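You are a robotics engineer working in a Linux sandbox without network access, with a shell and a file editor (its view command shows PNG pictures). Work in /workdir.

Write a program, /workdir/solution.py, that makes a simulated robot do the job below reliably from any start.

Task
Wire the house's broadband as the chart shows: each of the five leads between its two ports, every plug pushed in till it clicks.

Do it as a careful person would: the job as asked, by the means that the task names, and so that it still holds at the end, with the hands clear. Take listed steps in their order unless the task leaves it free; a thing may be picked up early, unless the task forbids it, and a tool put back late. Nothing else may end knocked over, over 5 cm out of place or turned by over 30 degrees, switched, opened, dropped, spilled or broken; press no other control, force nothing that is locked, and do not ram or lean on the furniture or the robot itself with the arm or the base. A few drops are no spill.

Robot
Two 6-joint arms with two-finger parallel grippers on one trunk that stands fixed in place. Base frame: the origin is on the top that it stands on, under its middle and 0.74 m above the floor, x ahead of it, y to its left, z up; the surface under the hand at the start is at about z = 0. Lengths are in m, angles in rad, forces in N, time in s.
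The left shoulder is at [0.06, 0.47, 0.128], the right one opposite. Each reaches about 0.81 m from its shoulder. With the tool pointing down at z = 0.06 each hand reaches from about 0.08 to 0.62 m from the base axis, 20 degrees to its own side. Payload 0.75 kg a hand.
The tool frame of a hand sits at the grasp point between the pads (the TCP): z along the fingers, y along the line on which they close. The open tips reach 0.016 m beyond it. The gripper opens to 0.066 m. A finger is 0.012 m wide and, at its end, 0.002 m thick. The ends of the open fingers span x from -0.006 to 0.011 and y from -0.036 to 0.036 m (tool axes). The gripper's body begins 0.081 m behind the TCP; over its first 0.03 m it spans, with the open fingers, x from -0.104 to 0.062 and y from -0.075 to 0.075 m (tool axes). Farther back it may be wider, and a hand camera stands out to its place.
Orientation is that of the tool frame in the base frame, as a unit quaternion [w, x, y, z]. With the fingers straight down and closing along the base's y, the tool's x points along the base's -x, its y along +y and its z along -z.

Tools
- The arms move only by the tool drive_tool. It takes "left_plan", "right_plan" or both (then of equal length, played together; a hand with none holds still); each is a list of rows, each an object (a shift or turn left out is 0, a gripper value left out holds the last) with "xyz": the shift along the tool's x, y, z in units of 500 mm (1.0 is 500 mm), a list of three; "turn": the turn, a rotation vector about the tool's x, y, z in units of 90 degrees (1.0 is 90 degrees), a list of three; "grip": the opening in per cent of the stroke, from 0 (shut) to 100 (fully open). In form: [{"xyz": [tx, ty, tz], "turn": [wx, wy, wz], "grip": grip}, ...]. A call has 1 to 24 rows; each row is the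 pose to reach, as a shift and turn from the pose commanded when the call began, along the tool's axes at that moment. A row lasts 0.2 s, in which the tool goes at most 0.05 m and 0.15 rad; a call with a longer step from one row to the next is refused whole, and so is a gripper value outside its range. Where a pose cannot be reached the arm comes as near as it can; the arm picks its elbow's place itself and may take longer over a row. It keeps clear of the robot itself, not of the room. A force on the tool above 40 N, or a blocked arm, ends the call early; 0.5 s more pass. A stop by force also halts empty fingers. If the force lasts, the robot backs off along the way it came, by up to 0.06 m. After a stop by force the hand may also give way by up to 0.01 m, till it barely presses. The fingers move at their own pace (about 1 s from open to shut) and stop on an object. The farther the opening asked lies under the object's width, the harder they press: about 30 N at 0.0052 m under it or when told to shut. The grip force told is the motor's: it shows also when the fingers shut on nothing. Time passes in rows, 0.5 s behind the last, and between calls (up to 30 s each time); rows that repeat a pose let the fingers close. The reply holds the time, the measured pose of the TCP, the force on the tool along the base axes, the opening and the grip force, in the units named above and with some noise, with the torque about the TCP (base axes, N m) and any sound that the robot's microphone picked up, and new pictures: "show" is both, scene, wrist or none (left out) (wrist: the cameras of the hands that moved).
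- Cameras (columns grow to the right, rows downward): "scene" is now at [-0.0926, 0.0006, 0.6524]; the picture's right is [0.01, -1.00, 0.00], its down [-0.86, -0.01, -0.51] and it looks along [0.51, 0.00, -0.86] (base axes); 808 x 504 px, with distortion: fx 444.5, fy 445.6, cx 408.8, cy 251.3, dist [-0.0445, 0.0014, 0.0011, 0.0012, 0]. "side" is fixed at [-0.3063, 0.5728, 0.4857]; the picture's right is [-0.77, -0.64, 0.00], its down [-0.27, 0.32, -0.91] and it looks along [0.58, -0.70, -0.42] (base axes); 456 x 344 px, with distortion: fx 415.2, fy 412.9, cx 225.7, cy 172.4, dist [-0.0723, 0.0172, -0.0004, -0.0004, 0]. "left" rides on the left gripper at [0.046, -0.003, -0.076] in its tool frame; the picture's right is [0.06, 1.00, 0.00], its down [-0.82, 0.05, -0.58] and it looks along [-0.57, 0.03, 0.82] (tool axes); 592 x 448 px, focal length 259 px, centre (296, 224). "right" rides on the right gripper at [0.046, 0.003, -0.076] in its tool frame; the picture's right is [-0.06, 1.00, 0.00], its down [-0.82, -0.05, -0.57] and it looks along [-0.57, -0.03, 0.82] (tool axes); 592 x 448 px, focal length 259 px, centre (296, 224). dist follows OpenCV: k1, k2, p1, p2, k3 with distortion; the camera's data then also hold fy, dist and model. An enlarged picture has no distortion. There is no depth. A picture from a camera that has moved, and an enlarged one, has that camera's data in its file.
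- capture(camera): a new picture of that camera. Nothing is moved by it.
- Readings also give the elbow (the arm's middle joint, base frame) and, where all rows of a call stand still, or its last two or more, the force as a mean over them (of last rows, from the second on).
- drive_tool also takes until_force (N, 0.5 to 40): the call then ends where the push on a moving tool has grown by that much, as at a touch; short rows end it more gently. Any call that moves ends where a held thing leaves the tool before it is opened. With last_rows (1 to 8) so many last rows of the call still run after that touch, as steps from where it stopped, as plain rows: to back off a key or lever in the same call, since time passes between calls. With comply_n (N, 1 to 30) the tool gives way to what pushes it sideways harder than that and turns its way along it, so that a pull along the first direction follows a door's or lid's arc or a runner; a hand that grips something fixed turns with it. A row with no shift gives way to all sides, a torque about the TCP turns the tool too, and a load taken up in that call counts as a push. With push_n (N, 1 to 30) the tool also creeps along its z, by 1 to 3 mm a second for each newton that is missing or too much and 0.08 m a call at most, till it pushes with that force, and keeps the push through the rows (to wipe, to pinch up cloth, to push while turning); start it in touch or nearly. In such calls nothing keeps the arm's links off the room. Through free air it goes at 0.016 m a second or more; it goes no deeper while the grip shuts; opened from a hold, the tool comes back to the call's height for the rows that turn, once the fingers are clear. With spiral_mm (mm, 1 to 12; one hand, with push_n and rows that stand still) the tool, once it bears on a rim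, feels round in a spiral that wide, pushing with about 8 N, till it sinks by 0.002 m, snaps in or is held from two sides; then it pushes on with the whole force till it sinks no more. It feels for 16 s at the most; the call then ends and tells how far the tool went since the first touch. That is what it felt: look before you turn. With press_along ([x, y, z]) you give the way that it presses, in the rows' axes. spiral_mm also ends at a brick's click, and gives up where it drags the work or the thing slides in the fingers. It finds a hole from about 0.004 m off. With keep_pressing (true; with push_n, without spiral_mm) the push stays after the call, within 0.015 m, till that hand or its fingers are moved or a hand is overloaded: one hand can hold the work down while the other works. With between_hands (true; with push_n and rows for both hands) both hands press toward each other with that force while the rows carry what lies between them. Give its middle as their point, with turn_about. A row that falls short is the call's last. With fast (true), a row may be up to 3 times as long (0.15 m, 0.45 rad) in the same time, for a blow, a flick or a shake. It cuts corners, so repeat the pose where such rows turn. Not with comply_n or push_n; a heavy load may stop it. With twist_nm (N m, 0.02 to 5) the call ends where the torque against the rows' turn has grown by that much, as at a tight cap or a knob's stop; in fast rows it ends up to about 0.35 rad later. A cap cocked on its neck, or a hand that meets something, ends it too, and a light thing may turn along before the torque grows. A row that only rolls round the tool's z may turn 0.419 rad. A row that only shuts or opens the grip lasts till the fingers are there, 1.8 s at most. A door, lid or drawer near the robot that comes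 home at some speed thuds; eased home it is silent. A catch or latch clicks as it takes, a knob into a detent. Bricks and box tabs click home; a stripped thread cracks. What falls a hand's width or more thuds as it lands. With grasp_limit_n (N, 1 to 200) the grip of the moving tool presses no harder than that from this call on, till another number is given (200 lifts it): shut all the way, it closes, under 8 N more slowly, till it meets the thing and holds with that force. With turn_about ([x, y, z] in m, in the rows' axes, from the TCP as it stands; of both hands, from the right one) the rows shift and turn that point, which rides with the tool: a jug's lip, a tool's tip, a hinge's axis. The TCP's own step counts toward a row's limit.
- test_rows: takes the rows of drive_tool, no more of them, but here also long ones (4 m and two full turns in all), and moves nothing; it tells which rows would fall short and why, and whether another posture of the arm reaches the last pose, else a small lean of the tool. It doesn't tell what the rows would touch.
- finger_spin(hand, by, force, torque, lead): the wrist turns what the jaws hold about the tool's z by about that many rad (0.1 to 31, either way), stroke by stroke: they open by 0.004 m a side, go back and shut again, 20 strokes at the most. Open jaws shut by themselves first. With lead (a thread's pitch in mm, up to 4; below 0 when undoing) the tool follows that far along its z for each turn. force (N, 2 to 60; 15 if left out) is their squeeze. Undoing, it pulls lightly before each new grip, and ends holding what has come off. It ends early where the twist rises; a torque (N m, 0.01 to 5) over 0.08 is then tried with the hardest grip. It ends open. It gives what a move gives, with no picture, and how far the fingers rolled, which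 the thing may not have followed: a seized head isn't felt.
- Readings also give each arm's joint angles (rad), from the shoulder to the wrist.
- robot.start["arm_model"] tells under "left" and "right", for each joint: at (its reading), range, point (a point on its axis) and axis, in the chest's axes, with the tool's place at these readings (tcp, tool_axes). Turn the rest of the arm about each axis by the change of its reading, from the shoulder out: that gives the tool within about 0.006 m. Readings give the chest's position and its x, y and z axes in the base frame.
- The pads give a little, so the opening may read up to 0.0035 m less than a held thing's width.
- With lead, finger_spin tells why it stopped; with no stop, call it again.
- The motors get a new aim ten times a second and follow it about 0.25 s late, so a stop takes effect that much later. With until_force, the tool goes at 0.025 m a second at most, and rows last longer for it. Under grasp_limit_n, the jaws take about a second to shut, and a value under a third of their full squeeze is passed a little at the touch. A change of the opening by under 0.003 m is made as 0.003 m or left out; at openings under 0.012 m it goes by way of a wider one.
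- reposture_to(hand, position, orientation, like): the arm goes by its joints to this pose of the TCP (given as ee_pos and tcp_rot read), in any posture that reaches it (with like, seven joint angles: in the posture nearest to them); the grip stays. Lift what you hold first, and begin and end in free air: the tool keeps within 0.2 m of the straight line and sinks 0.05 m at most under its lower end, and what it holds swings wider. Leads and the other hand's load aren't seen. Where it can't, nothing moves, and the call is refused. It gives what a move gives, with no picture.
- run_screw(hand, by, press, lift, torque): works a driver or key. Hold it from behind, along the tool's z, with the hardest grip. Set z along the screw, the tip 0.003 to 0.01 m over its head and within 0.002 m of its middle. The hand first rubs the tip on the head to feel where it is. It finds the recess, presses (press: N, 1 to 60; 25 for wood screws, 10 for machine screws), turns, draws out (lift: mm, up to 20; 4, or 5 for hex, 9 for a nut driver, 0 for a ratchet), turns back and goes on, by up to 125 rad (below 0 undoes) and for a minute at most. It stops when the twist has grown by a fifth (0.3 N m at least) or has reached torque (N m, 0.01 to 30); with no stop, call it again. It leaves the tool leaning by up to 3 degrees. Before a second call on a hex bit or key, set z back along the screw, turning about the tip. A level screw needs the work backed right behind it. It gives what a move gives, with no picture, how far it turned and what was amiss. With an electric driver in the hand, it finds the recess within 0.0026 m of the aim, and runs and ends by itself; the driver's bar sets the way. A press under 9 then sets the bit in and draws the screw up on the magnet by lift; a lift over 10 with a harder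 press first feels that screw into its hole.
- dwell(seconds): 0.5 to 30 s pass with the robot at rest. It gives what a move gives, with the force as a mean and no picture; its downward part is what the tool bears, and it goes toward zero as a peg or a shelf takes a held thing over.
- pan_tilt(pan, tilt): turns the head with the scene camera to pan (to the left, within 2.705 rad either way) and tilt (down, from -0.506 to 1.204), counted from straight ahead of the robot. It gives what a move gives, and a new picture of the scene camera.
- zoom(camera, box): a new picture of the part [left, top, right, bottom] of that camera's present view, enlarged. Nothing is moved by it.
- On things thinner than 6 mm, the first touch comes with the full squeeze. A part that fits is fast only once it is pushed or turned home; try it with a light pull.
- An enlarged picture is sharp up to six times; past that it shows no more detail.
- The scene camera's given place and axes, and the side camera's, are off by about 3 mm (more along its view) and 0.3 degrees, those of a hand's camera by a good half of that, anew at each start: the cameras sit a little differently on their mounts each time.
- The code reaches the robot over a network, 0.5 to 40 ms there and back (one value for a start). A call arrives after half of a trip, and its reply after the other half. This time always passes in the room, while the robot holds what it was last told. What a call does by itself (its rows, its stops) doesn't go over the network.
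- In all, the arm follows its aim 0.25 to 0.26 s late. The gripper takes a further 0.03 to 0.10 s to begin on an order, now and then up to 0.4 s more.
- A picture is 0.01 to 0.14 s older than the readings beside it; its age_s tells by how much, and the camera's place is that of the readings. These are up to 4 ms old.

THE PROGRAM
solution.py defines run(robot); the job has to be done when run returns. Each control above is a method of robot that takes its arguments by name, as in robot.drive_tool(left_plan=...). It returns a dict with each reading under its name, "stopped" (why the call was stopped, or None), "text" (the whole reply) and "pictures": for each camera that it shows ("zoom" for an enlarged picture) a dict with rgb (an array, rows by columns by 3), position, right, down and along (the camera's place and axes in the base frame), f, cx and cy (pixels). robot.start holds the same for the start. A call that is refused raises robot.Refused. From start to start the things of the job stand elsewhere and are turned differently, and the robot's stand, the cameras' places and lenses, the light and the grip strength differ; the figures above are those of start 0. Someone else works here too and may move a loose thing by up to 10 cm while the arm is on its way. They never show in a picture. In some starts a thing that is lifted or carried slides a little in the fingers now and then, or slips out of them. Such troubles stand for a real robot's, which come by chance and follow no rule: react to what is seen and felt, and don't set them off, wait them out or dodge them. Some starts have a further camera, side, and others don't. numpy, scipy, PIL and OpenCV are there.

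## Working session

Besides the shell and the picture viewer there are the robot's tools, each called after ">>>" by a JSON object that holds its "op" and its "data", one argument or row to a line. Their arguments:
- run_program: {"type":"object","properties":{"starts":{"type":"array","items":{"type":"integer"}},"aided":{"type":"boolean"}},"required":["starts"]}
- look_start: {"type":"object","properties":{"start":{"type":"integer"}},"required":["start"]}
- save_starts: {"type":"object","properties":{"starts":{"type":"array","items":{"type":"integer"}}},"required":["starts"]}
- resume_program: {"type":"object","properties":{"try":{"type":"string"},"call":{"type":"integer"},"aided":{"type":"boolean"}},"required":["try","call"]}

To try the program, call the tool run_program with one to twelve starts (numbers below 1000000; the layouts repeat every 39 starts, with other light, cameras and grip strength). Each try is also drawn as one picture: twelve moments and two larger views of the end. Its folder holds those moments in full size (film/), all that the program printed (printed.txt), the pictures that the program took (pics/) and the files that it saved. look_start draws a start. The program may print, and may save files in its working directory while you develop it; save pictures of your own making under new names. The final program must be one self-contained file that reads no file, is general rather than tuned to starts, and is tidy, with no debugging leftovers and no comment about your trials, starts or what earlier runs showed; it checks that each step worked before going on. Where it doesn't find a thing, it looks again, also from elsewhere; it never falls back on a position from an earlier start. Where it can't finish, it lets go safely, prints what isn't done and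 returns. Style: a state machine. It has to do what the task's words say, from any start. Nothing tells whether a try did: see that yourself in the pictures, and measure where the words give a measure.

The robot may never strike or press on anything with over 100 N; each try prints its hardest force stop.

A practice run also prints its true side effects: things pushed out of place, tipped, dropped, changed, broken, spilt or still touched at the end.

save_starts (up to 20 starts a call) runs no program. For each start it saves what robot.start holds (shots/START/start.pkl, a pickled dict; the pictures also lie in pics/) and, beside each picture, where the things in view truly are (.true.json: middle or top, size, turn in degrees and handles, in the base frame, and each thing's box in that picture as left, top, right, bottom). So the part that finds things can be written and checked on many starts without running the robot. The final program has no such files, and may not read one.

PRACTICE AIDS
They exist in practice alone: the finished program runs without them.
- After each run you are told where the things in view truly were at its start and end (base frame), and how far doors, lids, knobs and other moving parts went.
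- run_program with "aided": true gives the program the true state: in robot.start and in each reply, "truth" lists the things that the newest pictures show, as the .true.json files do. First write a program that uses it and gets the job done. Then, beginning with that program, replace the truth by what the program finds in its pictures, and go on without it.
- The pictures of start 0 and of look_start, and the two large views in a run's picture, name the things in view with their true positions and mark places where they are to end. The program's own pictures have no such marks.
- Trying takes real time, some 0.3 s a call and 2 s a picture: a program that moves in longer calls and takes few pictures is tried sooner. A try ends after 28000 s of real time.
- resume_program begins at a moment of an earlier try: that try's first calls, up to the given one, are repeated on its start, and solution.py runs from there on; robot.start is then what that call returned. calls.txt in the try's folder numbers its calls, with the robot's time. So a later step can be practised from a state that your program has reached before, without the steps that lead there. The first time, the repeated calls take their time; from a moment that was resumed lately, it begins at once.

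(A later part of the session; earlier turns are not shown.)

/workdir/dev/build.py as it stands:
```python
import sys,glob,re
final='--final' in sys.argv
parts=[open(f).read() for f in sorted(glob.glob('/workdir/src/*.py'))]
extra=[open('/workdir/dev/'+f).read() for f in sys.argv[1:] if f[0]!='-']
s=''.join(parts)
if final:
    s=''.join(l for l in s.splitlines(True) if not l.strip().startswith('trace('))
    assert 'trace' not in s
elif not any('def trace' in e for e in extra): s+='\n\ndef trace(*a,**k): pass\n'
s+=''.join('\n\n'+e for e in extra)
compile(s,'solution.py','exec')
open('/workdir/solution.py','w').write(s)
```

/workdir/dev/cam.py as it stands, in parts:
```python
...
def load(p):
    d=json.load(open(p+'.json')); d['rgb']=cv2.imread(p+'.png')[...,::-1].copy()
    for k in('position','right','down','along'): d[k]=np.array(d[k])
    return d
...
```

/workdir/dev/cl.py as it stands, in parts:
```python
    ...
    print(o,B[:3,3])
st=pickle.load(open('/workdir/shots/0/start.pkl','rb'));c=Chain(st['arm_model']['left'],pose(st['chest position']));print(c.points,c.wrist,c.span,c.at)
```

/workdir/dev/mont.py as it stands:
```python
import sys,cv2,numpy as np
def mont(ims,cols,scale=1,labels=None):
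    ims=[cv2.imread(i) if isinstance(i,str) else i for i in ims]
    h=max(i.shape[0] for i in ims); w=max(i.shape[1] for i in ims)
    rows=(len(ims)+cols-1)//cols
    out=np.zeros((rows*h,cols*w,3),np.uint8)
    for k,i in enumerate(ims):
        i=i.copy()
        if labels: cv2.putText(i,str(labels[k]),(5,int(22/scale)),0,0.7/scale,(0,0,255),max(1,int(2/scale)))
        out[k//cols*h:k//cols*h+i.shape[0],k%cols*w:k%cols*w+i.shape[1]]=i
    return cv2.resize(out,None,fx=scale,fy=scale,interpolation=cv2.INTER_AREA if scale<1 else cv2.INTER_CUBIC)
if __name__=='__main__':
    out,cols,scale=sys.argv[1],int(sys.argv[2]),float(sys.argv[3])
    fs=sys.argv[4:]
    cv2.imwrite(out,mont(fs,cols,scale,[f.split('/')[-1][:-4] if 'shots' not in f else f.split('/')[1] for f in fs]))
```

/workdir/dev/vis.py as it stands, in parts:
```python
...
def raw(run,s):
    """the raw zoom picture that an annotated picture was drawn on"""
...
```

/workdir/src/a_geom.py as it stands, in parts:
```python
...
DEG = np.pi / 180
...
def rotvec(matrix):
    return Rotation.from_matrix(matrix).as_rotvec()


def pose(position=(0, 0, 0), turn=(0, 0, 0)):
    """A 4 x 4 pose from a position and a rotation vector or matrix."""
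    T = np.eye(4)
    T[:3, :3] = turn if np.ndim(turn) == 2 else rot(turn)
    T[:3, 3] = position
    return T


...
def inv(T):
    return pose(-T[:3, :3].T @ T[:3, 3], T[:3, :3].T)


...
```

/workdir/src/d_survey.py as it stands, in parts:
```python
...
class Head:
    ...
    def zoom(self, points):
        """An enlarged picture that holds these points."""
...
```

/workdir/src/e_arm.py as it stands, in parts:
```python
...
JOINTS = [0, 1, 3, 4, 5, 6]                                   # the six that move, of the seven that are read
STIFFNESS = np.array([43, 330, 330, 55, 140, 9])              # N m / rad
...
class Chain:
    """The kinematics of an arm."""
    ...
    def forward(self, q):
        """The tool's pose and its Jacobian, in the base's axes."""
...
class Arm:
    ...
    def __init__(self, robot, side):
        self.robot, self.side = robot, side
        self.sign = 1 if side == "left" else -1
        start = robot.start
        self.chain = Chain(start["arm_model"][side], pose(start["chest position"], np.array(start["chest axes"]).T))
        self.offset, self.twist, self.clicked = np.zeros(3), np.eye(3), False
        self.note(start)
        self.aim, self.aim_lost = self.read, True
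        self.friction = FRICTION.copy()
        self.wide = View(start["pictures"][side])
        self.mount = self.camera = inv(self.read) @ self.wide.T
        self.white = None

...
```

```bash
cd /workdir; for r in 017_start0 017_start6 017_start3; do echo == $r; grep -E " (step|IN|trouble) " runs/$r/log.txt | sed 's/  */ /g' | cut -c1-70 | awk '{printf "%s; ", $0} END{print ""}' | sed 's/\[[^]]*\]//g'; grep -E " push " runs/$r/log.txt | sed 's/  */ /g' | cut -c1-190; done
```

```text
== 017_start0
25.1 step yellow ROOM 1 ;  54.6 IN ROOM 1 1  ;  68.4 IN ROOM 1 1  ; 71.1 step LAN 4 ;  83.8 IN LAN 4 1  ;  101.0 IN LAN 4 1  ; 104.0 step LAN 3 ;  133.6 IN LAN 3 2  ;  239.0 IN LAN 3 6  ; 242.1 step ROOM 3 ;  275.7 IN ROOM 3 2  ;  290.9 IN ROOM 3 1  ; 293.9 step ROOM 1 ;  325.3 IN ROOM 1 2  ;  380.8 IN ROOM 1 3  ; 402.1 step green LAN 2 ;  434.8 IN LAN 2 1  ;  453.4 IN LAN 2 1  ; 456.5 step WAN ;  475.0 IN WAN 1  ;  489.9 IN WAN 1  ; 493.0 step LINE ;  507.2 IN LINE 1  ;  520.7 IN LINE 1  ; 523.5 step LAN 1 ; 645.6 trouble enter the plug did not go into LAN 1 ; 
 381.7 push 4 read [4.4 -0.5 -1.4 0.1 -0.1 0.3] seen [4.5 -0.2 -1.1 0.1 -0.2 0.4] 12 slip [0.0 -0.0 0.0 0.0 0.2 -0.1] [-9. -3.3 2.4] False s128
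 382.9 push 7 read [7.1 -0.4 -1.2 0.3 -0.1 0.1] seen [6.9 -0.2 -0.9 0.3 -0.2 0.1] 12 slip [0.0 -0.0 0.0 0.0 0.2 -0.1] [-10.6 0.8 1.7] False s130
 384.2 push 10 read [7.3 -0.6 -1.1 -0.0 0.1 -0.7] seen [7.1 -0.3 -1.0 0.0 0.1 -0.6] 10 slip [0.0 -0.0 0.0 0.0 0.2 -0.1] [-19.8 -2.5 3.4] False s132
 385.4 push 12 read [7.2 -0.5 -1.0 -0.0 0.2 -0.6] seen [6.9 -0.3 -0.8 -0.1 0.3 -0.5] 10 slip [0.0 0.0 0.0 0.0 0.1 -0.1] [-25.2 -4.6 3.3] False s134
 386.9 push 0 read [7.2 -0.5 -1.3 -0.0 0.2 -0.6] seen [7.0 -0.3 -1.0 -0.1 0.2 -0.5] 11 slip [0.0 -0.0 0.0 -0.0 0.2 -0.0] [ 0.4 -0.6 12.3] False s136
 389.1 push 13 read [7.2 -0.6 -1.1 -0.1 0.2 -0.6] seen [6.9 -0.3 -0.9 -0.2 0.3 -0.5] 12 slip [0.0 -0.0 0.0 0.0 0.1 -0.1] [-17.7 4.8 10.6] False s138
 390.4 push 17 read [7.1 -0.6 -1.1 -0.1 0.2 -0.6] seen [6.9 -0.3 -0.9 -0.2 0.3 -0.5] 12 slip [0.0 -0.0 0.0 0.0 0.1 -0.1] [-25.5 5.8 7.4] False s140
 391.5 push 21 read [7.2 -0.5 -1.2 -0.1 0.2 -0.6] seen [7.0 -0.3 -1.0 -0.2 0.3 -0.5] 11 slip [0.0 -0.0 0.0 0.0 0.1 -0.1] [-0.7 -0.4 5. ] False s142
 393.1 push 25 read [7.2 -0.5 -1.2 -0.1 0.2 -0.6] seen [7.0 -0.3 -1.0 -0.1 0.3 -0.5] 11 slip [0.0 -0.0 0.0 0.0 0.2 -0.1] [-0.8 -1.5 5. ] False s144
 394.1 push 0 read [7.2 -0.5 -1.2 -0.1 0.2 -0.6] seen [6.9 -0.3 -0.9 -0.1 0.3 -0.5] 11 slip [0.0 -0.0 0.0 0.0 0.1 -0.1] [-2.5 -1.6 -0.4] False s146
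== 017_start6
25.2 step yellow ROOM 1 ;  71.2 IN ROOM 1 2  ;  84.5 IN ROOM 1 1  ; 87.5 step LAN 4 ;  143.0 IN LAN 4 3  ;  184.3 IN LAN 4 2  ; 187.2 step LAN 3 ; 188.8 trouble carry LAN 3 is not in sight ; 200.6 step green LAN 2 ;  249.1 IN LAN 2 2  ;  304.9 IN LAN 2 3  ; 307.9 step WAN ;  334.4 IN WAN 2  ;  367.4 IN WAN 2  ; 370.5 step LINE ;  447.2 IN LINE 5  ;  460.5 IN LINE 1  ; 463.4 step LAN 1 ;  480.9 IN LAN 1 1  ;  515.6 IN LAN 1 2  ; 
 516.5 push 4 read [4.3 0.2 -0.7 -0.1 -0.1 -0.2] seen [4.4 -0.0 -0.6 -0.1 -0.2 -0.3] 10 slip [0.1 -0.0 -0.0 -0.1 -0.2 -0.1] [-10.2 4.3 5.2] False s169
 517.6 push 7 read [6.7 0.3 -0.6 -0.5 -0.2 -0.4] seen [6.9 0.1 -0.5 -0.4 -0.3 -0.4] 8 slip [0.1 -0.0 -0.0 -0.1 -0.3 -0.1] [-7.2 -2. 0.5] False s171
 518.8 push 10 read [6.8 0.5 -0.6 -0.1 0.2 0.6] seen [7.0 0.2 -0.5 -0.1 0.1 0.5] 8 slip [0.1 -0.1 -0.0 -0.1 -0.3 -0.2] [-15.1 -0.2 3.5] False s173
 520.0 push 12 read [6.9 0.6 -0.6 -0.1 0.3 0.9] seen [7.0 0.3 -0.4 -0.1 0.2 0.9] 8 slip [0.1 -0.1 -0.0 -0.1 -0.4 -0.2] [-17.4 -3.8 4.2] False s175
 521.6 push 0 read [6.8 -0.1 -0.8 -0.1 0.3 1.4] seen [7.3 0.2 -1.0 -0.1 0.3 1.4] 9 slip [0.1 0.0 -0.0 -0.1 -0.5 -0.0] [-4.8 4.8 5.5] False s177
 524.0 push 13 read [6.7 0.1 -0.7 -0.3 0.2 1.4] seen [7.3 0.1 -0.9 -0.2 0.1 1.4] 9 slip [0.1 -0.1 -0.0 -0.1 -0.4 -0.2] [-14.9 -8.8 11.1] False s179
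 525.0 push 17 read [6.9 -0.1 -0.7 -0.3 0.1 1.5] seen [7.4 0.1 -0.9 -0.3 0.1 1.4] 8 slip [0.1 -0.0 -0.0 -0.1 -0.4 -0.1] [ 1.1 -0.1 2. ] False s181
 526.5 push 21 read [6.9 -0.1 -0.7 -0.3 0.1 1.5] seen [7.4 0.1 -0.9 -0.3 0.1 1.4] 9 slip [0.1 -0.1 -0.0 -0.1 -0.1 -0.2] [ 1.4 -1.5 2.2] False s183
 528.0 push 25 read [6.9 -0.3 -0.6 -0.7 -0.5 0.8] seen [7.2 0.1 -0.6 -0.7 -0.6 0.8] 9 slip [0.1 -0.0 -0.0 -0.1 -0.4 0.0] [ 0.3 -0.1 2.5] False s185
 529.0 push 0 read [6.9 -0.3 -0.5 -0.7 -0.5 0.8] seen [7.2 0.1 -0.6 -0.7 -0.5 0.8] 8 slip [0.1 -0.0 -0.0 -0.1 -0.5 0.0] [-2.2 2.2 -4.3] False s187
== 017_start3
24.9 step yellow ROOM 1 ;  57.7 IN ROOM 1 1  ;  71.9 IN ROOM 1 1  ; 74.9 step ROOM 3 ;  106.9 IN ROOM 3 2  ;  121.0 IN ROOM 3 1  ; 124.0 step ROOM 1 ;  177.6 IN ROOM 1 3  ;  231.0 IN ROOM 1 3  ; 245.8 step green LAN 2 ;  271.1 IN LAN 2 1  ;  300.2 IN LAN 2 2  ; 303.2 step WAN ;  316.5 IN WAN 1  ;  349.1 IN WAN 2  ; 351.9 step LINE ;  365.0 IN LINE 1  ;  380.6 IN LINE 1  ; 383.4 step LAN 1 ;  453.7 IN LAN 1 4  ;  468.7 IN LAN 1 1  ; 
 232.1 push 4 read [7.0 0.2 -0.1 0.4 -0.3 0.1] seen [7.1 -0.2 -0.4 0.3 -0.3 0.2] 5 slip [-0.0 0.0 -0.0 -0.0 0.2 0.0] [-10.1 -3.6 0.9] False s074
 233.4 push 7 read [8.5 0.1 -0.2 0.2 -0.5 0.2] seen [8.3 -0.1 -0.3 0.2 -0.5 0.3] 4 slip [-0.0 0.0 -0.0 -0.0 0.1 0.0] [-13.3 -2.1 1.9] False s076
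 234.6 push 10 read [10.9 0.4 -0.0 0.1 -0.4 0.4] seen [10.9 0.3 -0.3 0.2 -0.4 0.4] 2 slip [0.6 0.1 0.1 -0.0 0.4 0.1] [-15.9 -2.3 0.6] False s078
 235.8 push 12 read [13.5 0.3 0.0 -0.2 -0.3 0.2] seen [13.5 -0.1 -0.5 -0.1 -0.3 0.2] 2 slip [0.0 0.0 -0.0 -0.0 0.0 0.0] [-20.1 -0.6 0.9] True s080
 237.5 push 0 read [13.5 0.4 -0.2 -0.4 -0.5 0.1] seen [13.5 0.1 -0.5 -0.4 -0.5 0.2] 2 slip [0.0 0.0 -0.0 0.0 0.1 0.0] [ 1.9 2.8 10.3] True s082
 469.6 push 4 read [4.6 0.0 -0.1 0.1 0.4 -0.1] seen [4.4 0.2 -0.2 0.1 0.5 -0.2] 14 slip [0.1 -0.0 -0.1 -0.0 0.0 -0.0] [-11.7 4.7 0.7] False s165
 470.7 push 7 read [6.5 -0.1 -0.3 -0.0 -0.0 -0.2] seen [6.4 0.2 -0.1 -0.0 0.1 -0.2] 6 slip [0.0 -0.0 -0.1 -0.0 0.3 0.1] [-9.3 -0.8 -1.2] False s167
 471.9 push 10 read [7.1 -0.4 -0.2 0.1 -0.0 -0.4] seen [7.2 0.2 -0.2 0.2 0.1 -0.4] 6 slip [0.0 -0.0 -0.1 -0.0 0.3 0.1] [-17.5 0.8 -1.1] False s169
 473.1 push 12 read [7.3 -0.4 -0.1 0.1 -0.0 -0.3] seen [7.4 0.2 -0.1 0.1 0.1 -0.3] 6 slip [0.0 -0.0 -0.1 -0.0 0.2 0.0] [-18.6 0.7 -1.2] False s171
 474.6 push 0 read [7.4 0.1 -0.2 0.1 -0.0 -0.1] seen [7.4 0.2 -0.2 0.1 0.1 -0.2] 6 slip [0.1 -0.0 -0.1 -0.0 0.1 -0.0] [-2.2 2.5 2.5] False s173
 476.8 push 13 read [8.4 -0.4 0.1 0.1 -0.0 -0.0] seen [8.1 0.2 -0.1 0.0 0.1 -0.1] 5 slip [0.1 -0.0 -0.1 -0.0 0.2 0.0] [-19.9 0.5 -2.7] False s175
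 478.5 push 17 read [9.4 0.1 -0.1 -0.2 -0.1 -0.1] seen [9.2 0.2 -0.2 -0.1 0.0 -0.0] 4 slip [0.1 0.0 -0.1 -0.0 -0.1 -0.0] [-0.9 1.6 -1.8] False s177
 480.0 push 21 read [9.5 0.2 0.1 0.2 0.4 -0.0] seen [9.2 -0.1 0.1 0.2 0.4 -0.1] 2 slip [0.0 0.0 -0.1 -0.0 -0.3 -0.1] [-0.7 1.9 -3.1] False s179
 481.5 push 25 read [12.5 -0.0 0.2 0.1 0.1 -0.0] seen [12.4 0.2 0.2 0.0 0.1 0.0] 2 slip [-0.1 -0.0 -0.1 -0.0 -0.2 -0.1] [ 1.3 -0.5 -2.9] True s181
 482.5 push 0 read [12.5 0.1 0.2 0.1 0.1 -0.0] seen [12.4 0.2 0.2 0.0 0.1 0.0] 2 slip [-0.1 -0.0 -0.1 -0.0 -0.3 -0.2] [ 2.3 -1.3 -3.5] True s183
```

```bash
cd /workdir/dev; python3 - <<'E'
from vis import *
ims=[cv2.imread(raw('017_start0','s140')),cv2.imread(raw('017_start6','s179')),cv2.imread(raw('017_start3','s080')),cv2.imread('../runs/017_start0/s141_wide.jpg')]
f=sorted(glob.glob('../runs/017_start0/s*_sight.jpg'));ims+=[cv2.imread(raw('017_start0',f[0].split('/')[-1][:4])),cv2.imread(raw('017_start0',f[2].split('/')[-1][:4]))]
cv2.imwrite('v/m.jpg',mont(ims,3,.85))
E
```

```text
(no output)
```

View /workdir/dev/v/m.jpg

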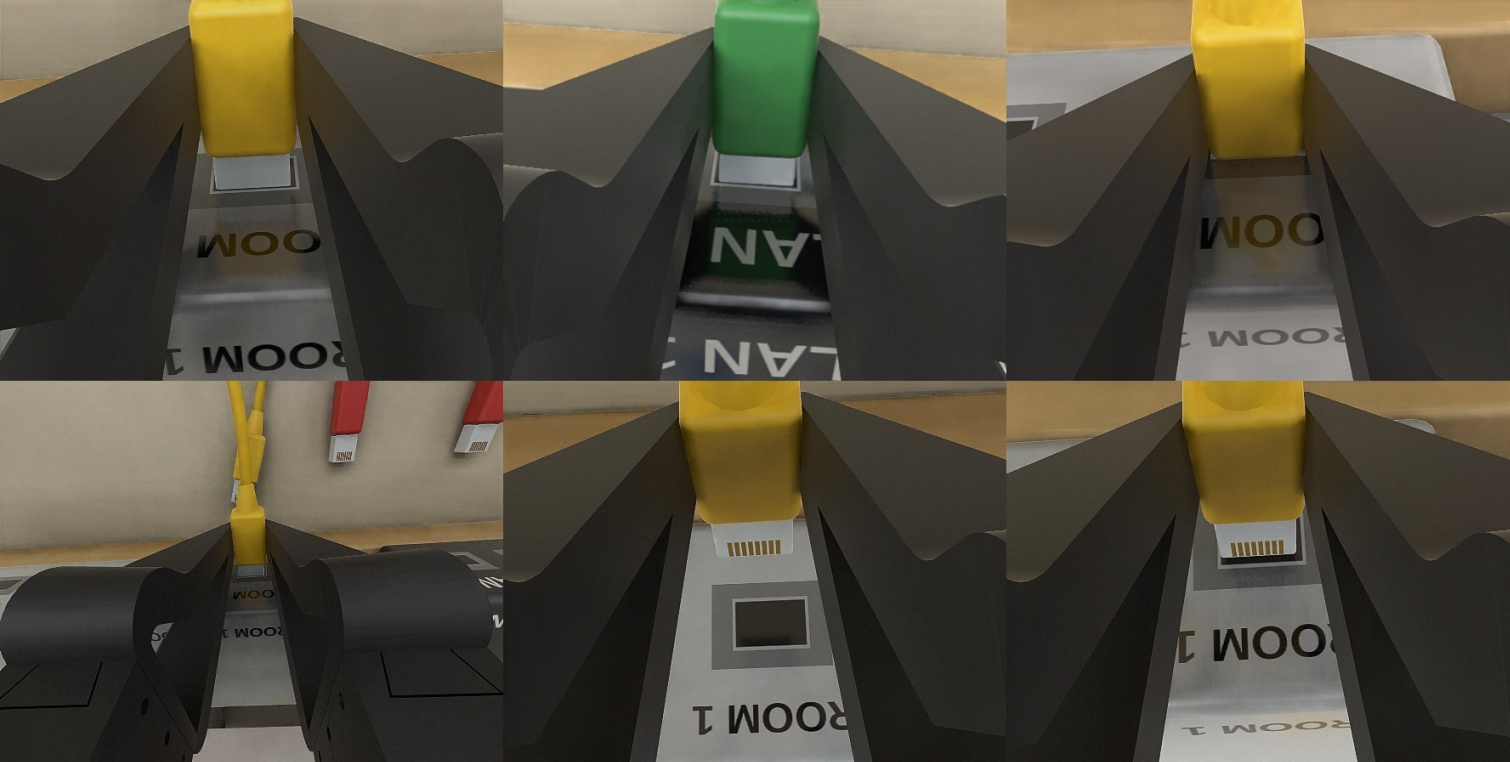

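```bash
cd /workdir; awk '$2>=384 && $2<=386' runs/017_start0/calls.txt; awk '$2>=518.5 && $2<=520.3' runs/017_start6/calls.txt; cat > solution.py <<'E'
import numpy as np
from scipy.spatial.transform import Rotation as R
def run(robot):
    s=robot.start
    side=min(('left','right'),key=lambda k:s[k+'_gripper_width'])
    p0=np.array(s[side+'_ee_pos']);q=s[side+'_tcp_rot'];R0=R.from_quat(np.roll(q,-1));M=R0.as_matrix()
    def show(w,r):
        d=(R.from_quat(np.roll(r[side+'_tcp_rot'],-1))*R0.inv()).as_rotvec()*57.3
        t=[(t['centre'],t['yaw'],t['tilt']) for t in r.get('truth',[]) if 'plug' in t['name'] and t['centre'][2]>.03]
        print(w,np.round((np.array(r[side+'_ee_pos'])-p0)*1000,1),np.round(d,1),r[side+'_wrist_force'],r[side+'_wrist_torque'],r['stopped'],'snap' in r['text'],t)
    show('start',robot.capture(camera='scene')|{k:v for k,v in s.items() if k.startswith(side)})
    def mv(w,xyz=(0,0,0),turn=(0,0,0)):
        row=dict(xyz=(M.T@np.array(xyz)/500).tolist(),turn=(M.T@np.array(turn)/90).tolist())
        r=robot.drive_tool(**{side+'_plan':[row,row]},turn_about=(M.T@np.array([.03,0,.008])).tolist(),show='scene' if 'p' in w else 'none');show(w,r);return r
    for w,a,b in(('z+',(0,0,4),(0,0,0)),('z+',(0,0,4),(0,0,0)),('z0',(0,0,-8),(0,0,0)),('p+',(0,0,0),(0,2.5,0)),('p-',(0,0,0),(0,-5,0)),('p0',(0,0,0),(0,2.5,0)),('y+',(0,0,0),(0,0,2.5)),('y-',(0,0,0),(0,0,-5)),('y0',(0,0,0),(0,0,2.5))):
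        r=mv(w,a,b)
        if 'snap' in r['text'] or r['stopped']: break
E
```

```text
387 384.2 s drive_tool
388 384.2 s zoom
389 384.3 s zoom
390 385.4 s drive_tool
391 385.5 s zoom
392 385.5 s zoom
515 518.8 s drive_tool
516 518.8 s zoom
517 518.9 s zoom
518 520.0 s drive_tool
519 520.0 s zoom
520 520.0 s zoom
```

>>> {"op": "resume_program", "data": {
  "try": "017_start0",
  "call": 390,
  "aided": true
}}

```text
start 0: the program ran to its end; ended at 394 s after 10 calls; force stops 0; side effects: nb yellow lead b is still touched; picture: runs/018_start0/film.png
truly, at the start (base frame, m): grey lead middle [0.264, 0.288, 0.003]; grey plug middle [0.388, 0.25, 0.006], turned -123.0 degrees; grey plug middle [0.349, 0.19, 0.006], turned -123.0 degrees; blue lead middle [0.191, -0.079, 0.004]; blue plug middle [0.323, -0.053, 0.006], turned -94.0 degrees; blue plug middle [0.306, -0.123, 0.006], turned -90.0 degrees; green lead middle [0.232, 0.116, 0.003]; green plug middle [0.359, 0.091, 0.006], turned -117.0 degrees; green plug middle [0.326, 0.027, 0.006], turned -117.0 degrees; yellow lead middle [0.129, -0.194, 0.003]; yellow plug middle [0.258, -0.195, 0.006], turned -106.0 degrees; yellow plug middle [0.238, -0.264, 0.006], turned -107.0 degrees; red lead middle [0.246, -0.072, 0.003]; red plug middle [0.37, -0.037, 0.006], turned -91.0 degrees; red plug middle [0.37, -0.109, 0.006], turned -91.0 degrees; wiring chart middle [0.642, -0.084, 0.173], turned -90.0 degrees
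truly, at the end (base frame, m): grey lead middle [0.264, 0.288, 0.003]; grey plug middle [0.388, 0.25, 0.006], turned -123.0 degrees; grey plug middle [0.349, 0.19, 0.006], turned -123.0 degrees; blue lead middle [0.191, -0.077, 0.004]; blue plug middle [0.323, -0.053, 0.006], turned -94.0 degrees; blue plug middle [0.307, -0.121, 0.006], turned -94.0 degrees; green lead middle [0.232, 0.116, 0.003]; green plug middle [0.359, 0.091, 0.006], turned -117.0 degrees; green plug middle [0.326, 0.027, 0.006], turned -117.0 degrees; yellow lead middle [0.285, -0.16, 0.017]; yellow plug middle [0.39, -0.161, 0.006], turned -106.0 degrees; yellow plug middle [0.418, -0.162, 0.054], turned -90.0 degrees; red lead middle [0.246, -0.072, 0.003]; red plug middle [0.37, -0.037, 0.006], turned -92.0 degrees; red plug middle [0.37, -0.109, 0.006], turned -91.0 degrees; wiring chart middle [0.642, -0.084, 0.173], turned -90.0 degrees
start [0. 0. 0.] [0. 0. 0.] [-24.4, -6.2, 1.2] [0.55, -0.62, -0.07] None False [([0.418, -0.162, 0.054], -90.0, 89)]
z+ [0. 0. 0.] [0. 0. 0.] [-19.7, 1.6, -3.5] [0.06, -0.3, -0.01] None False [([0.418, -0.162, 0.054], -90.0, 89)]
z+ [0.  0.  0.1] [0. 0. 0.] [-15.4, 2.9, -7.5] [0.08, 0.03, -0.03] None False [([0.418, -0.162, 0.054], -90.0, 89)]
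z0 [0.  0.  0.1] [0. 0. 0.] [-20.7, 2.7, -0.1] [-0.1, -0.26, -0.04] None False [([0.418, -0.162, 0.054], -90.0, 89)]
p+ [-0.6  0.   0.5] [-0.3  2.   0.1] [-21.7, -0.6, -0.8] [-0.3, -0.61, -0.06] None False [([0.417, -0.162, 0.055], -90.0, 87)]
p- [ 0.4  0.4 -0.4] [ 0.2 -1.7 -0. ] [-20.1, 1.4, 11.6] [-0.08, -0.02, -0.07] None False [([0.419, -0.162, 0.054], -90.0, 91)]
p0 [0.1 0.2 0. ] [-0.1 -0.7  0.1] [-21.6, -3.1, 0.8] [0.25, -0.64, -0.01] None False [([0.418, -0.162, 0.054], -90.0, 90)]
y+ [0.1 0.2 0. ] [-0.1 -0.6  0.1] [-19.7, 0.9, 6.2] [-0.46, -0.61, -0.39] None False [([0.418, -0.162, 0.054], -90.0, 90)]
y- [0.1 0.2 0. ] [-0.1 -0.6  0.1] [-21.8, -2.3, 1.5] [-0.03, -0.48, 0.34] None False [([0.418, -0.162, 0.054], -90.0, 90)]
y0 [0.1 0.2 0. ] [ 0.  -0.6  0.1] [-20.7, 0.3, 2.7] [-0.36, -0.45, 0.02] None False [([0.418, -0.162, 0.054], -90.0, 89)]
```

>>> {"op": "resume_program", "data": {
  "try": "017_start6",
  "call": 518,
  "aided": true
}}

```text
start 6: the program ran to its end; ended at 528 s after 10 calls; force stops 0; side effects: nb green lead a is still touched; picture: runs/019_start6/film.png
truly, at the start (base frame, m): grey lead middle [0.308, 0.316, 0.003]; grey plug middle [0.438, 0.311, 0.006], turned -108.0 degrees; grey plug middle [0.415, 0.243, 0.006], turned -108.0 degrees; blue lead middle [0.182, -0.04, 0.003]; blue plug middle [0.309, -0.012, 0.006], turned -91.0 degrees; blue plug middle [0.304, -0.083, 0.006], turned -94.0 degrees; green lead middle [0.273, 0.157, 0.003]; green plug middle [0.403, 0.2, 0.006], turned -81.0 degrees; green plug middle [0.39, 0.13, 0.006], turned -83.0 degrees; yellow lead middle [0.19, -0.246, 0.003]; yellow plug middle [0.314, -0.209, 0.006], turned -89.0 degrees; yellow plug middle [0.315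, -0.281, 0.006], turned -89.0 degrees; red lead middle [0.242, 0.041, 0.003]; red plug middle [0.346, 0.07, 0.006], turned -100.0 degrees; red plug middle [0.383, -0.001, 0.006], turned -99.0 degrees; wiring chart middle [0.7, -0.005, 0.173], turned -90.0 degrees
truly, at the end (base frame, m): grey lead middle [0.308, 0.316, 0.003]; grey plug middle [0.438, 0.311, 0.006], turned -108.0 degrees; grey plug middle [0.415, 0.243, 0.006], turned -108.0 degrees; blue lead middle [0.183, -0.039, 0.003]; blue plug middle [0.309, -0.012, 0.006], turned -91.0 degrees; blue plug middle [0.305, -0.084, 0.006], turned -98.0 degrees; green lead middle [0.337, 0.102, 0.016]; green plug middle [0.469, 0.088, 0.054], turned -90.0 degrees; green plug middle [0.44, 0.098, 0.006], turned -76.0 degrees; yellow lead middle [0.283, -0.101, 0.006]; yellow plug middle [0.397, -0.174, 0.006], turned -122.0 degrees; yellow plug middle [0.377, -0.021, 0.007], turned -69.0 degrees; red lead middle [0.252, 0.038, 0.003]; red plug middle [0.37, 0.066, 0.006], turned -90.0 degrees; red plug middle [0.383, 0.0, 0.006], turned -98.0 degrees; wiring chart middle [0.7, -0.005, 0.173], turned -90.0 degrees
start [0. 0. 0.] [0. 0. 0.] [-17.4, -2.7, 3.0] [0.24, -0.05, 0.15] None False [([0.468, 0.088, 0.054], -90.0, 90)]
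z+ [0. 0. 0.] [0. 0. 0.] [-17.7, -2.0, 1.5] [0.02, -0.17, 0.15] None False [([0.468, 0.088, 0.054], -90.0, 90)]
z+ [ 0.1 -0.1  0.2] [0.3 0.2 0.2] [-20.8, 1.6, -6.3] [-0.16, -0.31, 0.15] None False [([0.468, 0.088, 0.054], -90.0, 89)]
z0 [ 0.2 -0.2  0. ] [0.1 0.1 0.6] [-13.4, -6.2, 10.4] [0.37, -0.04, 0.28] None False [([0.468, 0.088, 0.054], -90.0, 90)]
p+ [-0.2 -0.1  0.5] [0.4 2.3 0.9] [-24.0, 5.0, -0.9] [-0.18, -0.62, 0.28] None False [([0.468, 0.088, 0.055], -90.0, 87)]
p- [ 0.7 -0.1 -0.4] [-0.4 -2.   0.1] [-13.0, -6.5, 11.7] [0.11, 0.34, 0.08] None False [([0.469, 0.088, 0.053], -90.0, 92)]
p0 [ 0.6 -0.1  0. ] [-0.  -0.6  0.9] [-21.1, 2.8, -1.2] [-0.2, -0.68, 0.28] None False [([0.469, 0.088, 0.054], -90.0, 90)]
y+ [0.6 0.  0.1] [ 0.2 -0.4  0.8] [-23.1, 4.4, 0.5] [-0.36, -0.51, -0.23] None False [([0.469, 0.088, 0.054], -90.0, 90)]
y- [0.5 0.  0.1] [ 0.2 -0.2  0.8] [-14.7, -5.8, 7.4] [0.26, -0.7, 0.66] None False [([0.469, 0.088, 0.054], -90.0, 90)]
y0 [0.5 0.  0.1] [ 0.1 -0.3  0.7] [-14.7, -5.9, 8.8] [0.59, -0.22, 0.31] None False [([0.469, 0.088, 0.054], -90.0, 90)]
```

```bash
cd /workdir; cat > dev/rs.py <<'E'
import pickle,os
np.set_printoptions(precision=1,suppress=True,linewidth=200)
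def trace(*a,**k): pass
def resume(robot):
    s=robot.start
    side=min(('left','right'),key=lambda k:s[k+'_gripper_width'])
    c=Chain(MODEL[side],pose(s['chest position'],np.array(s['chest axes']).T))
    def T(r): return pose(r[side+'_ee_pos'],Rotation.from_quat(np.roll(r[side+'_tcp_rot'],-1)).as_matrix())
    T0=T(s);M=T0[:3,:3];q0=np.array(s[side+'_joint angles'])[JOINTS];J=c.forward(q0)[1]
    def show(w,r):
        t=T(r);tau=-J.T@np.r_[r[side+'_wrist_force'],r[side+'_wrist_torque']]
        print(w,'%.1f'%r['time_s'],(t-T0)[:3,3]*1000,rotvec(t[:3,:3]@M.T)/DEG,'F',r[side+'_wrist_force'],'lead',(tau/STIFFNESS*1000).round(),(r['stopped'] or '')[:50],'SNAP' if 'snap' in r['text'] else '')
        return 'snap' in r['text']
    show('start',s)
    return side,M,J,show
E
python3 - <<'E'
import pickle
d=pickle.load(open('/workdir/shots/0/start.pkl','rb'))
open('/workdir/dev/rs.py','a').write('MODEL='+repr(d['arm_model'])+'\n')
E
cat > dev/t6.py <<'E'
def run(robot):
    side,M,J,show=resume(robot)
    for k in range(8):
        row=dict(xyz=(M.T@np.array([1.5,0,0])/500).tolist())
        r=robot.drive_tool(**{side+'_plan':[row,row]})
        if show('x',r) or r['stopped']: break
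E
python3 dev/build.py rs.py t6.py
```

```text
(no output)
```

>>> {"op": "resume_program", "data": {
  "try": "017_start0",
  "call": 390
}}

```text
start 0: the program ran to its end; ended at 392 s after 7 calls; force stops 1, the hardest at 40 N; side effects: nb yellow lead b is still touched; picture: runs/020_start0/film.png
truly, at the start (base frame, m): grey lead middle [0.264, 0.288, 0.003]; grey plug middle [0.388, 0.25, 0.006], turned -123.0 degrees; grey plug middle [0.349, 0.19, 0.006], turned -123.0 degrees; blue lead middle [0.191, -0.079, 0.004]; blue plug middle [0.323, -0.053, 0.006], turned -94.0 degrees; blue plug middle [0.306, -0.123, 0.006], turned -90.0 degrees; green lead middle [0.232, 0.116, 0.003]; green plug middle [0.359, 0.091, 0.006], turned -117.0 degrees; green plug middle [0.326, 0.027, 0.006], turned -117.0 degrees; yellow lead middle [0.129, -0.194, 0.003]; yellow plug middle [0.258, -0.195, 0.006], turned -106.0 degrees; yellow plug middle [0.238, -0.264, 0.006], turned -107.0 degrees; red lead middle [0.246, -0.072, 0.003]; red plug middle [0.37, -0.037, 0.006], turned -91.0 degrees; red plug middle [0.37, -0.109, 0.006], turned -91.0 degrees; wiring chart middle [0.642, -0.084, 0.173], turned -90.0 degrees
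truly, at the end (base frame, m): grey lead middle [0.264, 0.288, 0.003]; grey plug middle [0.388, 0.25, 0.006], turned -123.0 degrees; grey plug middle [0.349, 0.19, 0.006], turned -123.0 degrees; blue lead middle [0.191, -0.077, 0.004]; blue plug middle [0.323, -0.053, 0.006], turned -94.0 degrees; blue plug middle [0.307, -0.121, 0.006], turned -94.0 degrees; green lead middle [0.232, 0.116, 0.003]; green plug middle [0.359, 0.091, 0.006], turned -117.0 degrees; green plug middle [0.326, 0.027, 0.006], turned -117.0 degrees; yellow lead middle [0.285, -0.161, 0.017]; yellow plug middle [0.39, -0.161, 0.006], turned -106.0 degrees; yellow plug middle [0.418, -0.162, 0.055], turned -89.0 degrees; red lead middle [0.246, -0.072, 0.003]; red plug middle [0.37, -0.037, 0.006], turned -92.0 degrees; red plug middle [0.37, -0.109, 0.006], turned -91.0 degrees; wiring chart middle [0.642, -0.084, 0.173], turned -90.0 degrees
start 385.4 [0. 0. 0.] [0. 0. 0.] F [-24.4, -6.2, 1.2] lead [-121.   -0.  -17.  -38.  -27.   -5.]  
x 386.4 [0. 0. 0.] [0. 0. 0.] F [-23.9, -2.9, 2.0] lead [-145.    1.  -15.  -44.  -25.   -9.]  
x 387.3 [ 0.  -0.1  0. ] [-0.1  0.1  0.1] F [-26.0, -6.0, 3.4] lead [-134.    3.  -16.  -43.  -28.   -8.]  
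x 388.2 [ 0.  -0.1  0.1] [-0.1  0.2  0.1] F [-28.1, -4.2, 2.9] lead [-165.    2.  -17.  -50.  -30.   -5.]  
x 389.2 [-0.1 -0.1  0.2] [-0.5  0.6  0.1] F [-31.8, -8.9, 3.7] lead [-151.    3.  -21.  -47.  -36.   -8.]  
x 390.1 [-0.1 -0.1  0.3] [-0.7  0.8  0.2] F [-35.1, -12.2, 5.6] lead [-147.    5.  -23.  -45.  -41.   -7.]  
x 391.1 [-0.2 -0.1  0.4] [-0.7  0.9  0.4] F [-36.3, -12.9, 5.4] lead [-150.    5.  -24.  -46.  -43.   -8.]  
x 391.9 [-0.1  0.   0.4] [-0.9  1.2  0.4] F [1.3, 0.6, 6.6] lead [ 4. 10.  7.  3.  3.  2.] stopped in row 2 (right hand): the force on the to
```

>>> {"op": "resume_program", "data": {
  "try": "017_start6",
  "call": 518
}}

```text
start 6: the program ran to its end; ended at 526 s after 7 calls; force stops 1, the hardest at 40 N; side effects: nb green lead a is still touched; picture: runs/021_start6/film.png
truly, at the start (base frame, m): grey lead middle [0.308, 0.316, 0.003]; grey plug middle [0.438, 0.311, 0.006], turned -108.0 degrees; grey plug middle [0.415, 0.243, 0.006], turned -108.0 degrees; blue lead middle [0.182, -0.04, 0.003]; blue plug middle [0.309, -0.012, 0.006], turned -91.0 degrees; blue plug middle [0.304, -0.083, 0.006], turned -94.0 degrees; green lead middle [0.273, 0.157, 0.003]; green plug middle [0.403, 0.2, 0.006], turned -81.0 degrees; green plug middle [0.39, 0.13, 0.006], turned -83.0 degrees; yellow lead middle [0.19, -0.246, 0.003]; yellow plug middle [0.314, -0.209, 0.006], turned -89.0 degrees; yellow plug middle [0.315, -0.281, 0.006], turned -89.0 degrees; red lead middle [0.242, 0.041, 0.003]; red plug middle [0.346, 0.07, 0.006], turned -100.0 degrees; red plug middle [0.383, -0.001, 0.006], turned -99.0 degrees; wiring chart middle [0.7, -0.005, 0.173], turned -90.0 degrees
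truly, at the end (base frame, m): grey lead middle [0.308, 0.316, 0.003]; grey plug middle [0.438, 0.311, 0.006], turned -108.0 degrees; grey plug middle [0.415, 0.243, 0.006], turned -108.0 degrees; blue lead middle [0.183, -0.039, 0.003]; blue plug middle [0.309, -0.012, 0.006], turned -91.0 degrees; blue plug middle [0.305, -0.084, 0.006], turned -98.0 degrees; green lead middle [0.336, 0.102, 0.017]; green plug middle [0.468, 0.088, 0.055], turned -90.0 degrees; green plug middle [0.44, 0.098, 0.006], turned -76.0 degrees; yellow lead middle [0.283, -0.101, 0.006]; yellow plug middle [0.397, -0.174, 0.006], turned -122.0 degrees; yellow plug middle [0.377, -0.021, 0.007], turned -69.0 degrees; red lead middle [0.252, 0.038, 0.003]; red plug middle [0.37, 0.066, 0.006], turned -90.0 degrees; red plug middle [0.383, 0.0, 0.006], turned -98.0 degrees; wiring chart middle [0.7, -0.005, 0.173], turned -90.0 degrees
start 520.0 [0. 0. 0.] [0. 0. 0.] F [-17.4, -2.7, 3.0] lead [-177.    3.   -5.  -47.  -16.  -15.]  
x 520.9 [0. 0. 0.] [0. 0. 0.] F [-23.8, 2.2, 1.8] lead [-187.   -0.  -11.  -49.  -26.  -18.]  
x 521.8 [ 0.2 -0.1  0. ] [0.2 0.1 0.5] F [-26.7, 7.2, 3.1] lead [-163.    2.  -13.  -45.  -32.  -29.]  
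x 522.7 [ 0.2 -0.2  0. ] [0.3 0.3 0.8] F [-29.6, 8.3, 3.6] lead [-177.    2.  -14.  -49.  -35.  -37.]  
x 523.6 [ 0.2 -0.2  0.2] [0.7 0.7 0.8] F [-34.6, 12.6, 3.9] lead [-181.    3.  -17.  -50.  -41.  -36.]  
x 524.6 [ 0.2 -0.2  0.2] [0.7 0.8 0.8] F [-33.7, 12.2, 4.9] lead [-177.    5.  -16.  -48.  -40.  -36.]  
x 525.5 [ 0.2 -0.2  0.3] [0.8 0.8 0.8] F [-35.6, 14.4, 3.7] lead [-172.    2.  -19.  -47.  -44.  -38.]  
x 526.3 [ 0.3 -0.5  0.3] [1.  1.1 0.7] F [4.2, -4.3, 6.5] lead [-4. 12. 10.  1. 10.  1.] stopped in row 2 (left hand): the force on the too
```

```bash
cd /workdir; grep " held " runs/017_start0/log.txt | awk '$1<386' | tail -1;  grep " held " runs/017_start6/log.txt | awk '$1<521' | tail -1; grep " held " runs/017_start3/log.txt | awk '$1<233' | tail -1; cat > dev/t6.py <<'E'
def run(robot):
    side,M,J,show=resume(robot)
    robot.capture(camera='scene')
    try: robot.zoom(camera='side',box=[150,80,330,215])
    except Exception as e: print(e)
    r=robot.drive_tool(**{side+'_plan':[dict(grip=28)]*3},show='both');show('open',r)
E
python3 dev/build.py rs.py t6.py
```

```text
   372.2 held True 1 [0.0 0.0 0.0 0.0 -0.4 -0.0] [-1.5 -0.1 8.6 -0.1 -33.3 0.1] s126
   509.2 held True 0.963 [-0.0 0.0 -0.0 0.0 0.3 0.0] [-2.8 0.1 7.1 0.8 -28.1 0.3] s167
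   222.9 held True 0.991 [-0.2 0.0 0.2 -0.0 -0.0 -0.1] [-4.4 -0.1 3.6 0.4 -13.8 0.2] s072
```

>>> {"op": "resume_program", "data": {
  "try": "017_start0",
  "call": 390
}}

```text
start 0: the program ran to its end; ended at 387 s after 3 calls; force stops 0; side effects: none; picture: runs/022_start0/film.png
truly, at the start (base frame, m): grey lead middle [0.264, 0.288, 0.003]; grey plug middle [0.388, 0.25, 0.006], turned -123.0 degrees; grey plug middle [0.349, 0.19, 0.006], turned -123.0 degrees; blue lead middle [0.191, -0.079, 0.004]; blue plug middle [0.323, -0.053, 0.006], turned -94.0 degrees; blue plug middle [0.306, -0.123, 0.006], turned -90.0 degrees; green lead middle [0.232, 0.116, 0.003]; green plug middle [0.359, 0.091, 0.006], turned -117.0 degrees; green plug middle [0.326, 0.027, 0.006], turned -117.0 degrees; yellow lead middle [0.129, -0.194, 0.003]; yellow plug middle [0.258, -0.195, 0.006], turned -106.0 degrees; yellow plug middle [0.238, -0.264, 0.006], turned -107.0 degrees; red lead middle [0.246, -0.072, 0.003]; red plug middle [0.37, -0.037, 0.006], turned -91.0 degrees; red plug middle [0.37, -0.109, 0.006], turned -91.0 degrees; wiring chart middle [0.642, -0.084, 0.173], turned -90.0 degrees
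truly, at the end (base frame, m): grey lead middle [0.264, 0.288, 0.003]; grey plug middle [0.388, 0.25, 0.006], turned -123.0 degrees; grey plug middle [0.349, 0.19, 0.006], turned -123.0 degrees; blue lead middle [0.191, -0.077, 0.004]; blue plug middle [0.323, -0.053, 0.006], turned -94.0 degrees; blue plug middle [0.307, -0.121, 0.006], turned -94.0 degrees; green lead middle [0.232, 0.116, 0.003]; green plug middle [0.359, 0.091, 0.006], turned -117.0 degrees; green plug middle [0.326, 0.027, 0.006], turned -117.0 degrees; yellow lead middle [0.285, -0.16, 0.017]; yellow plug middle [0.39, -0.161, 0.006], turned -106.0 degrees; yellow plug middle [0.418, -0.162, 0.054], turned -90.0 degrees; red lead middle [0.246, -0.072, 0.003]; red plug middle [0.37, -0.037, 0.006], turned -92.0 degrees; red plug middle [0.37, -0.109, 0.006], turned -91.0 degrees; wiring chart middle [0.642, -0.084, 0.173], turned -90.0 degrees
start 385.4 [0. 0. 0.] [0. 0. 0.] F [-24.4, -6.2, 1.2] lead [-121.   -0.  -17.  -38.  -27.   -5.]  
open 386.9 [0.6 1.3 1.1] [0. 0. 0.] F [-23.7, -1.5, 3.9] lead [-157.    3.  -13.  -45.  -24.   -3.]
```

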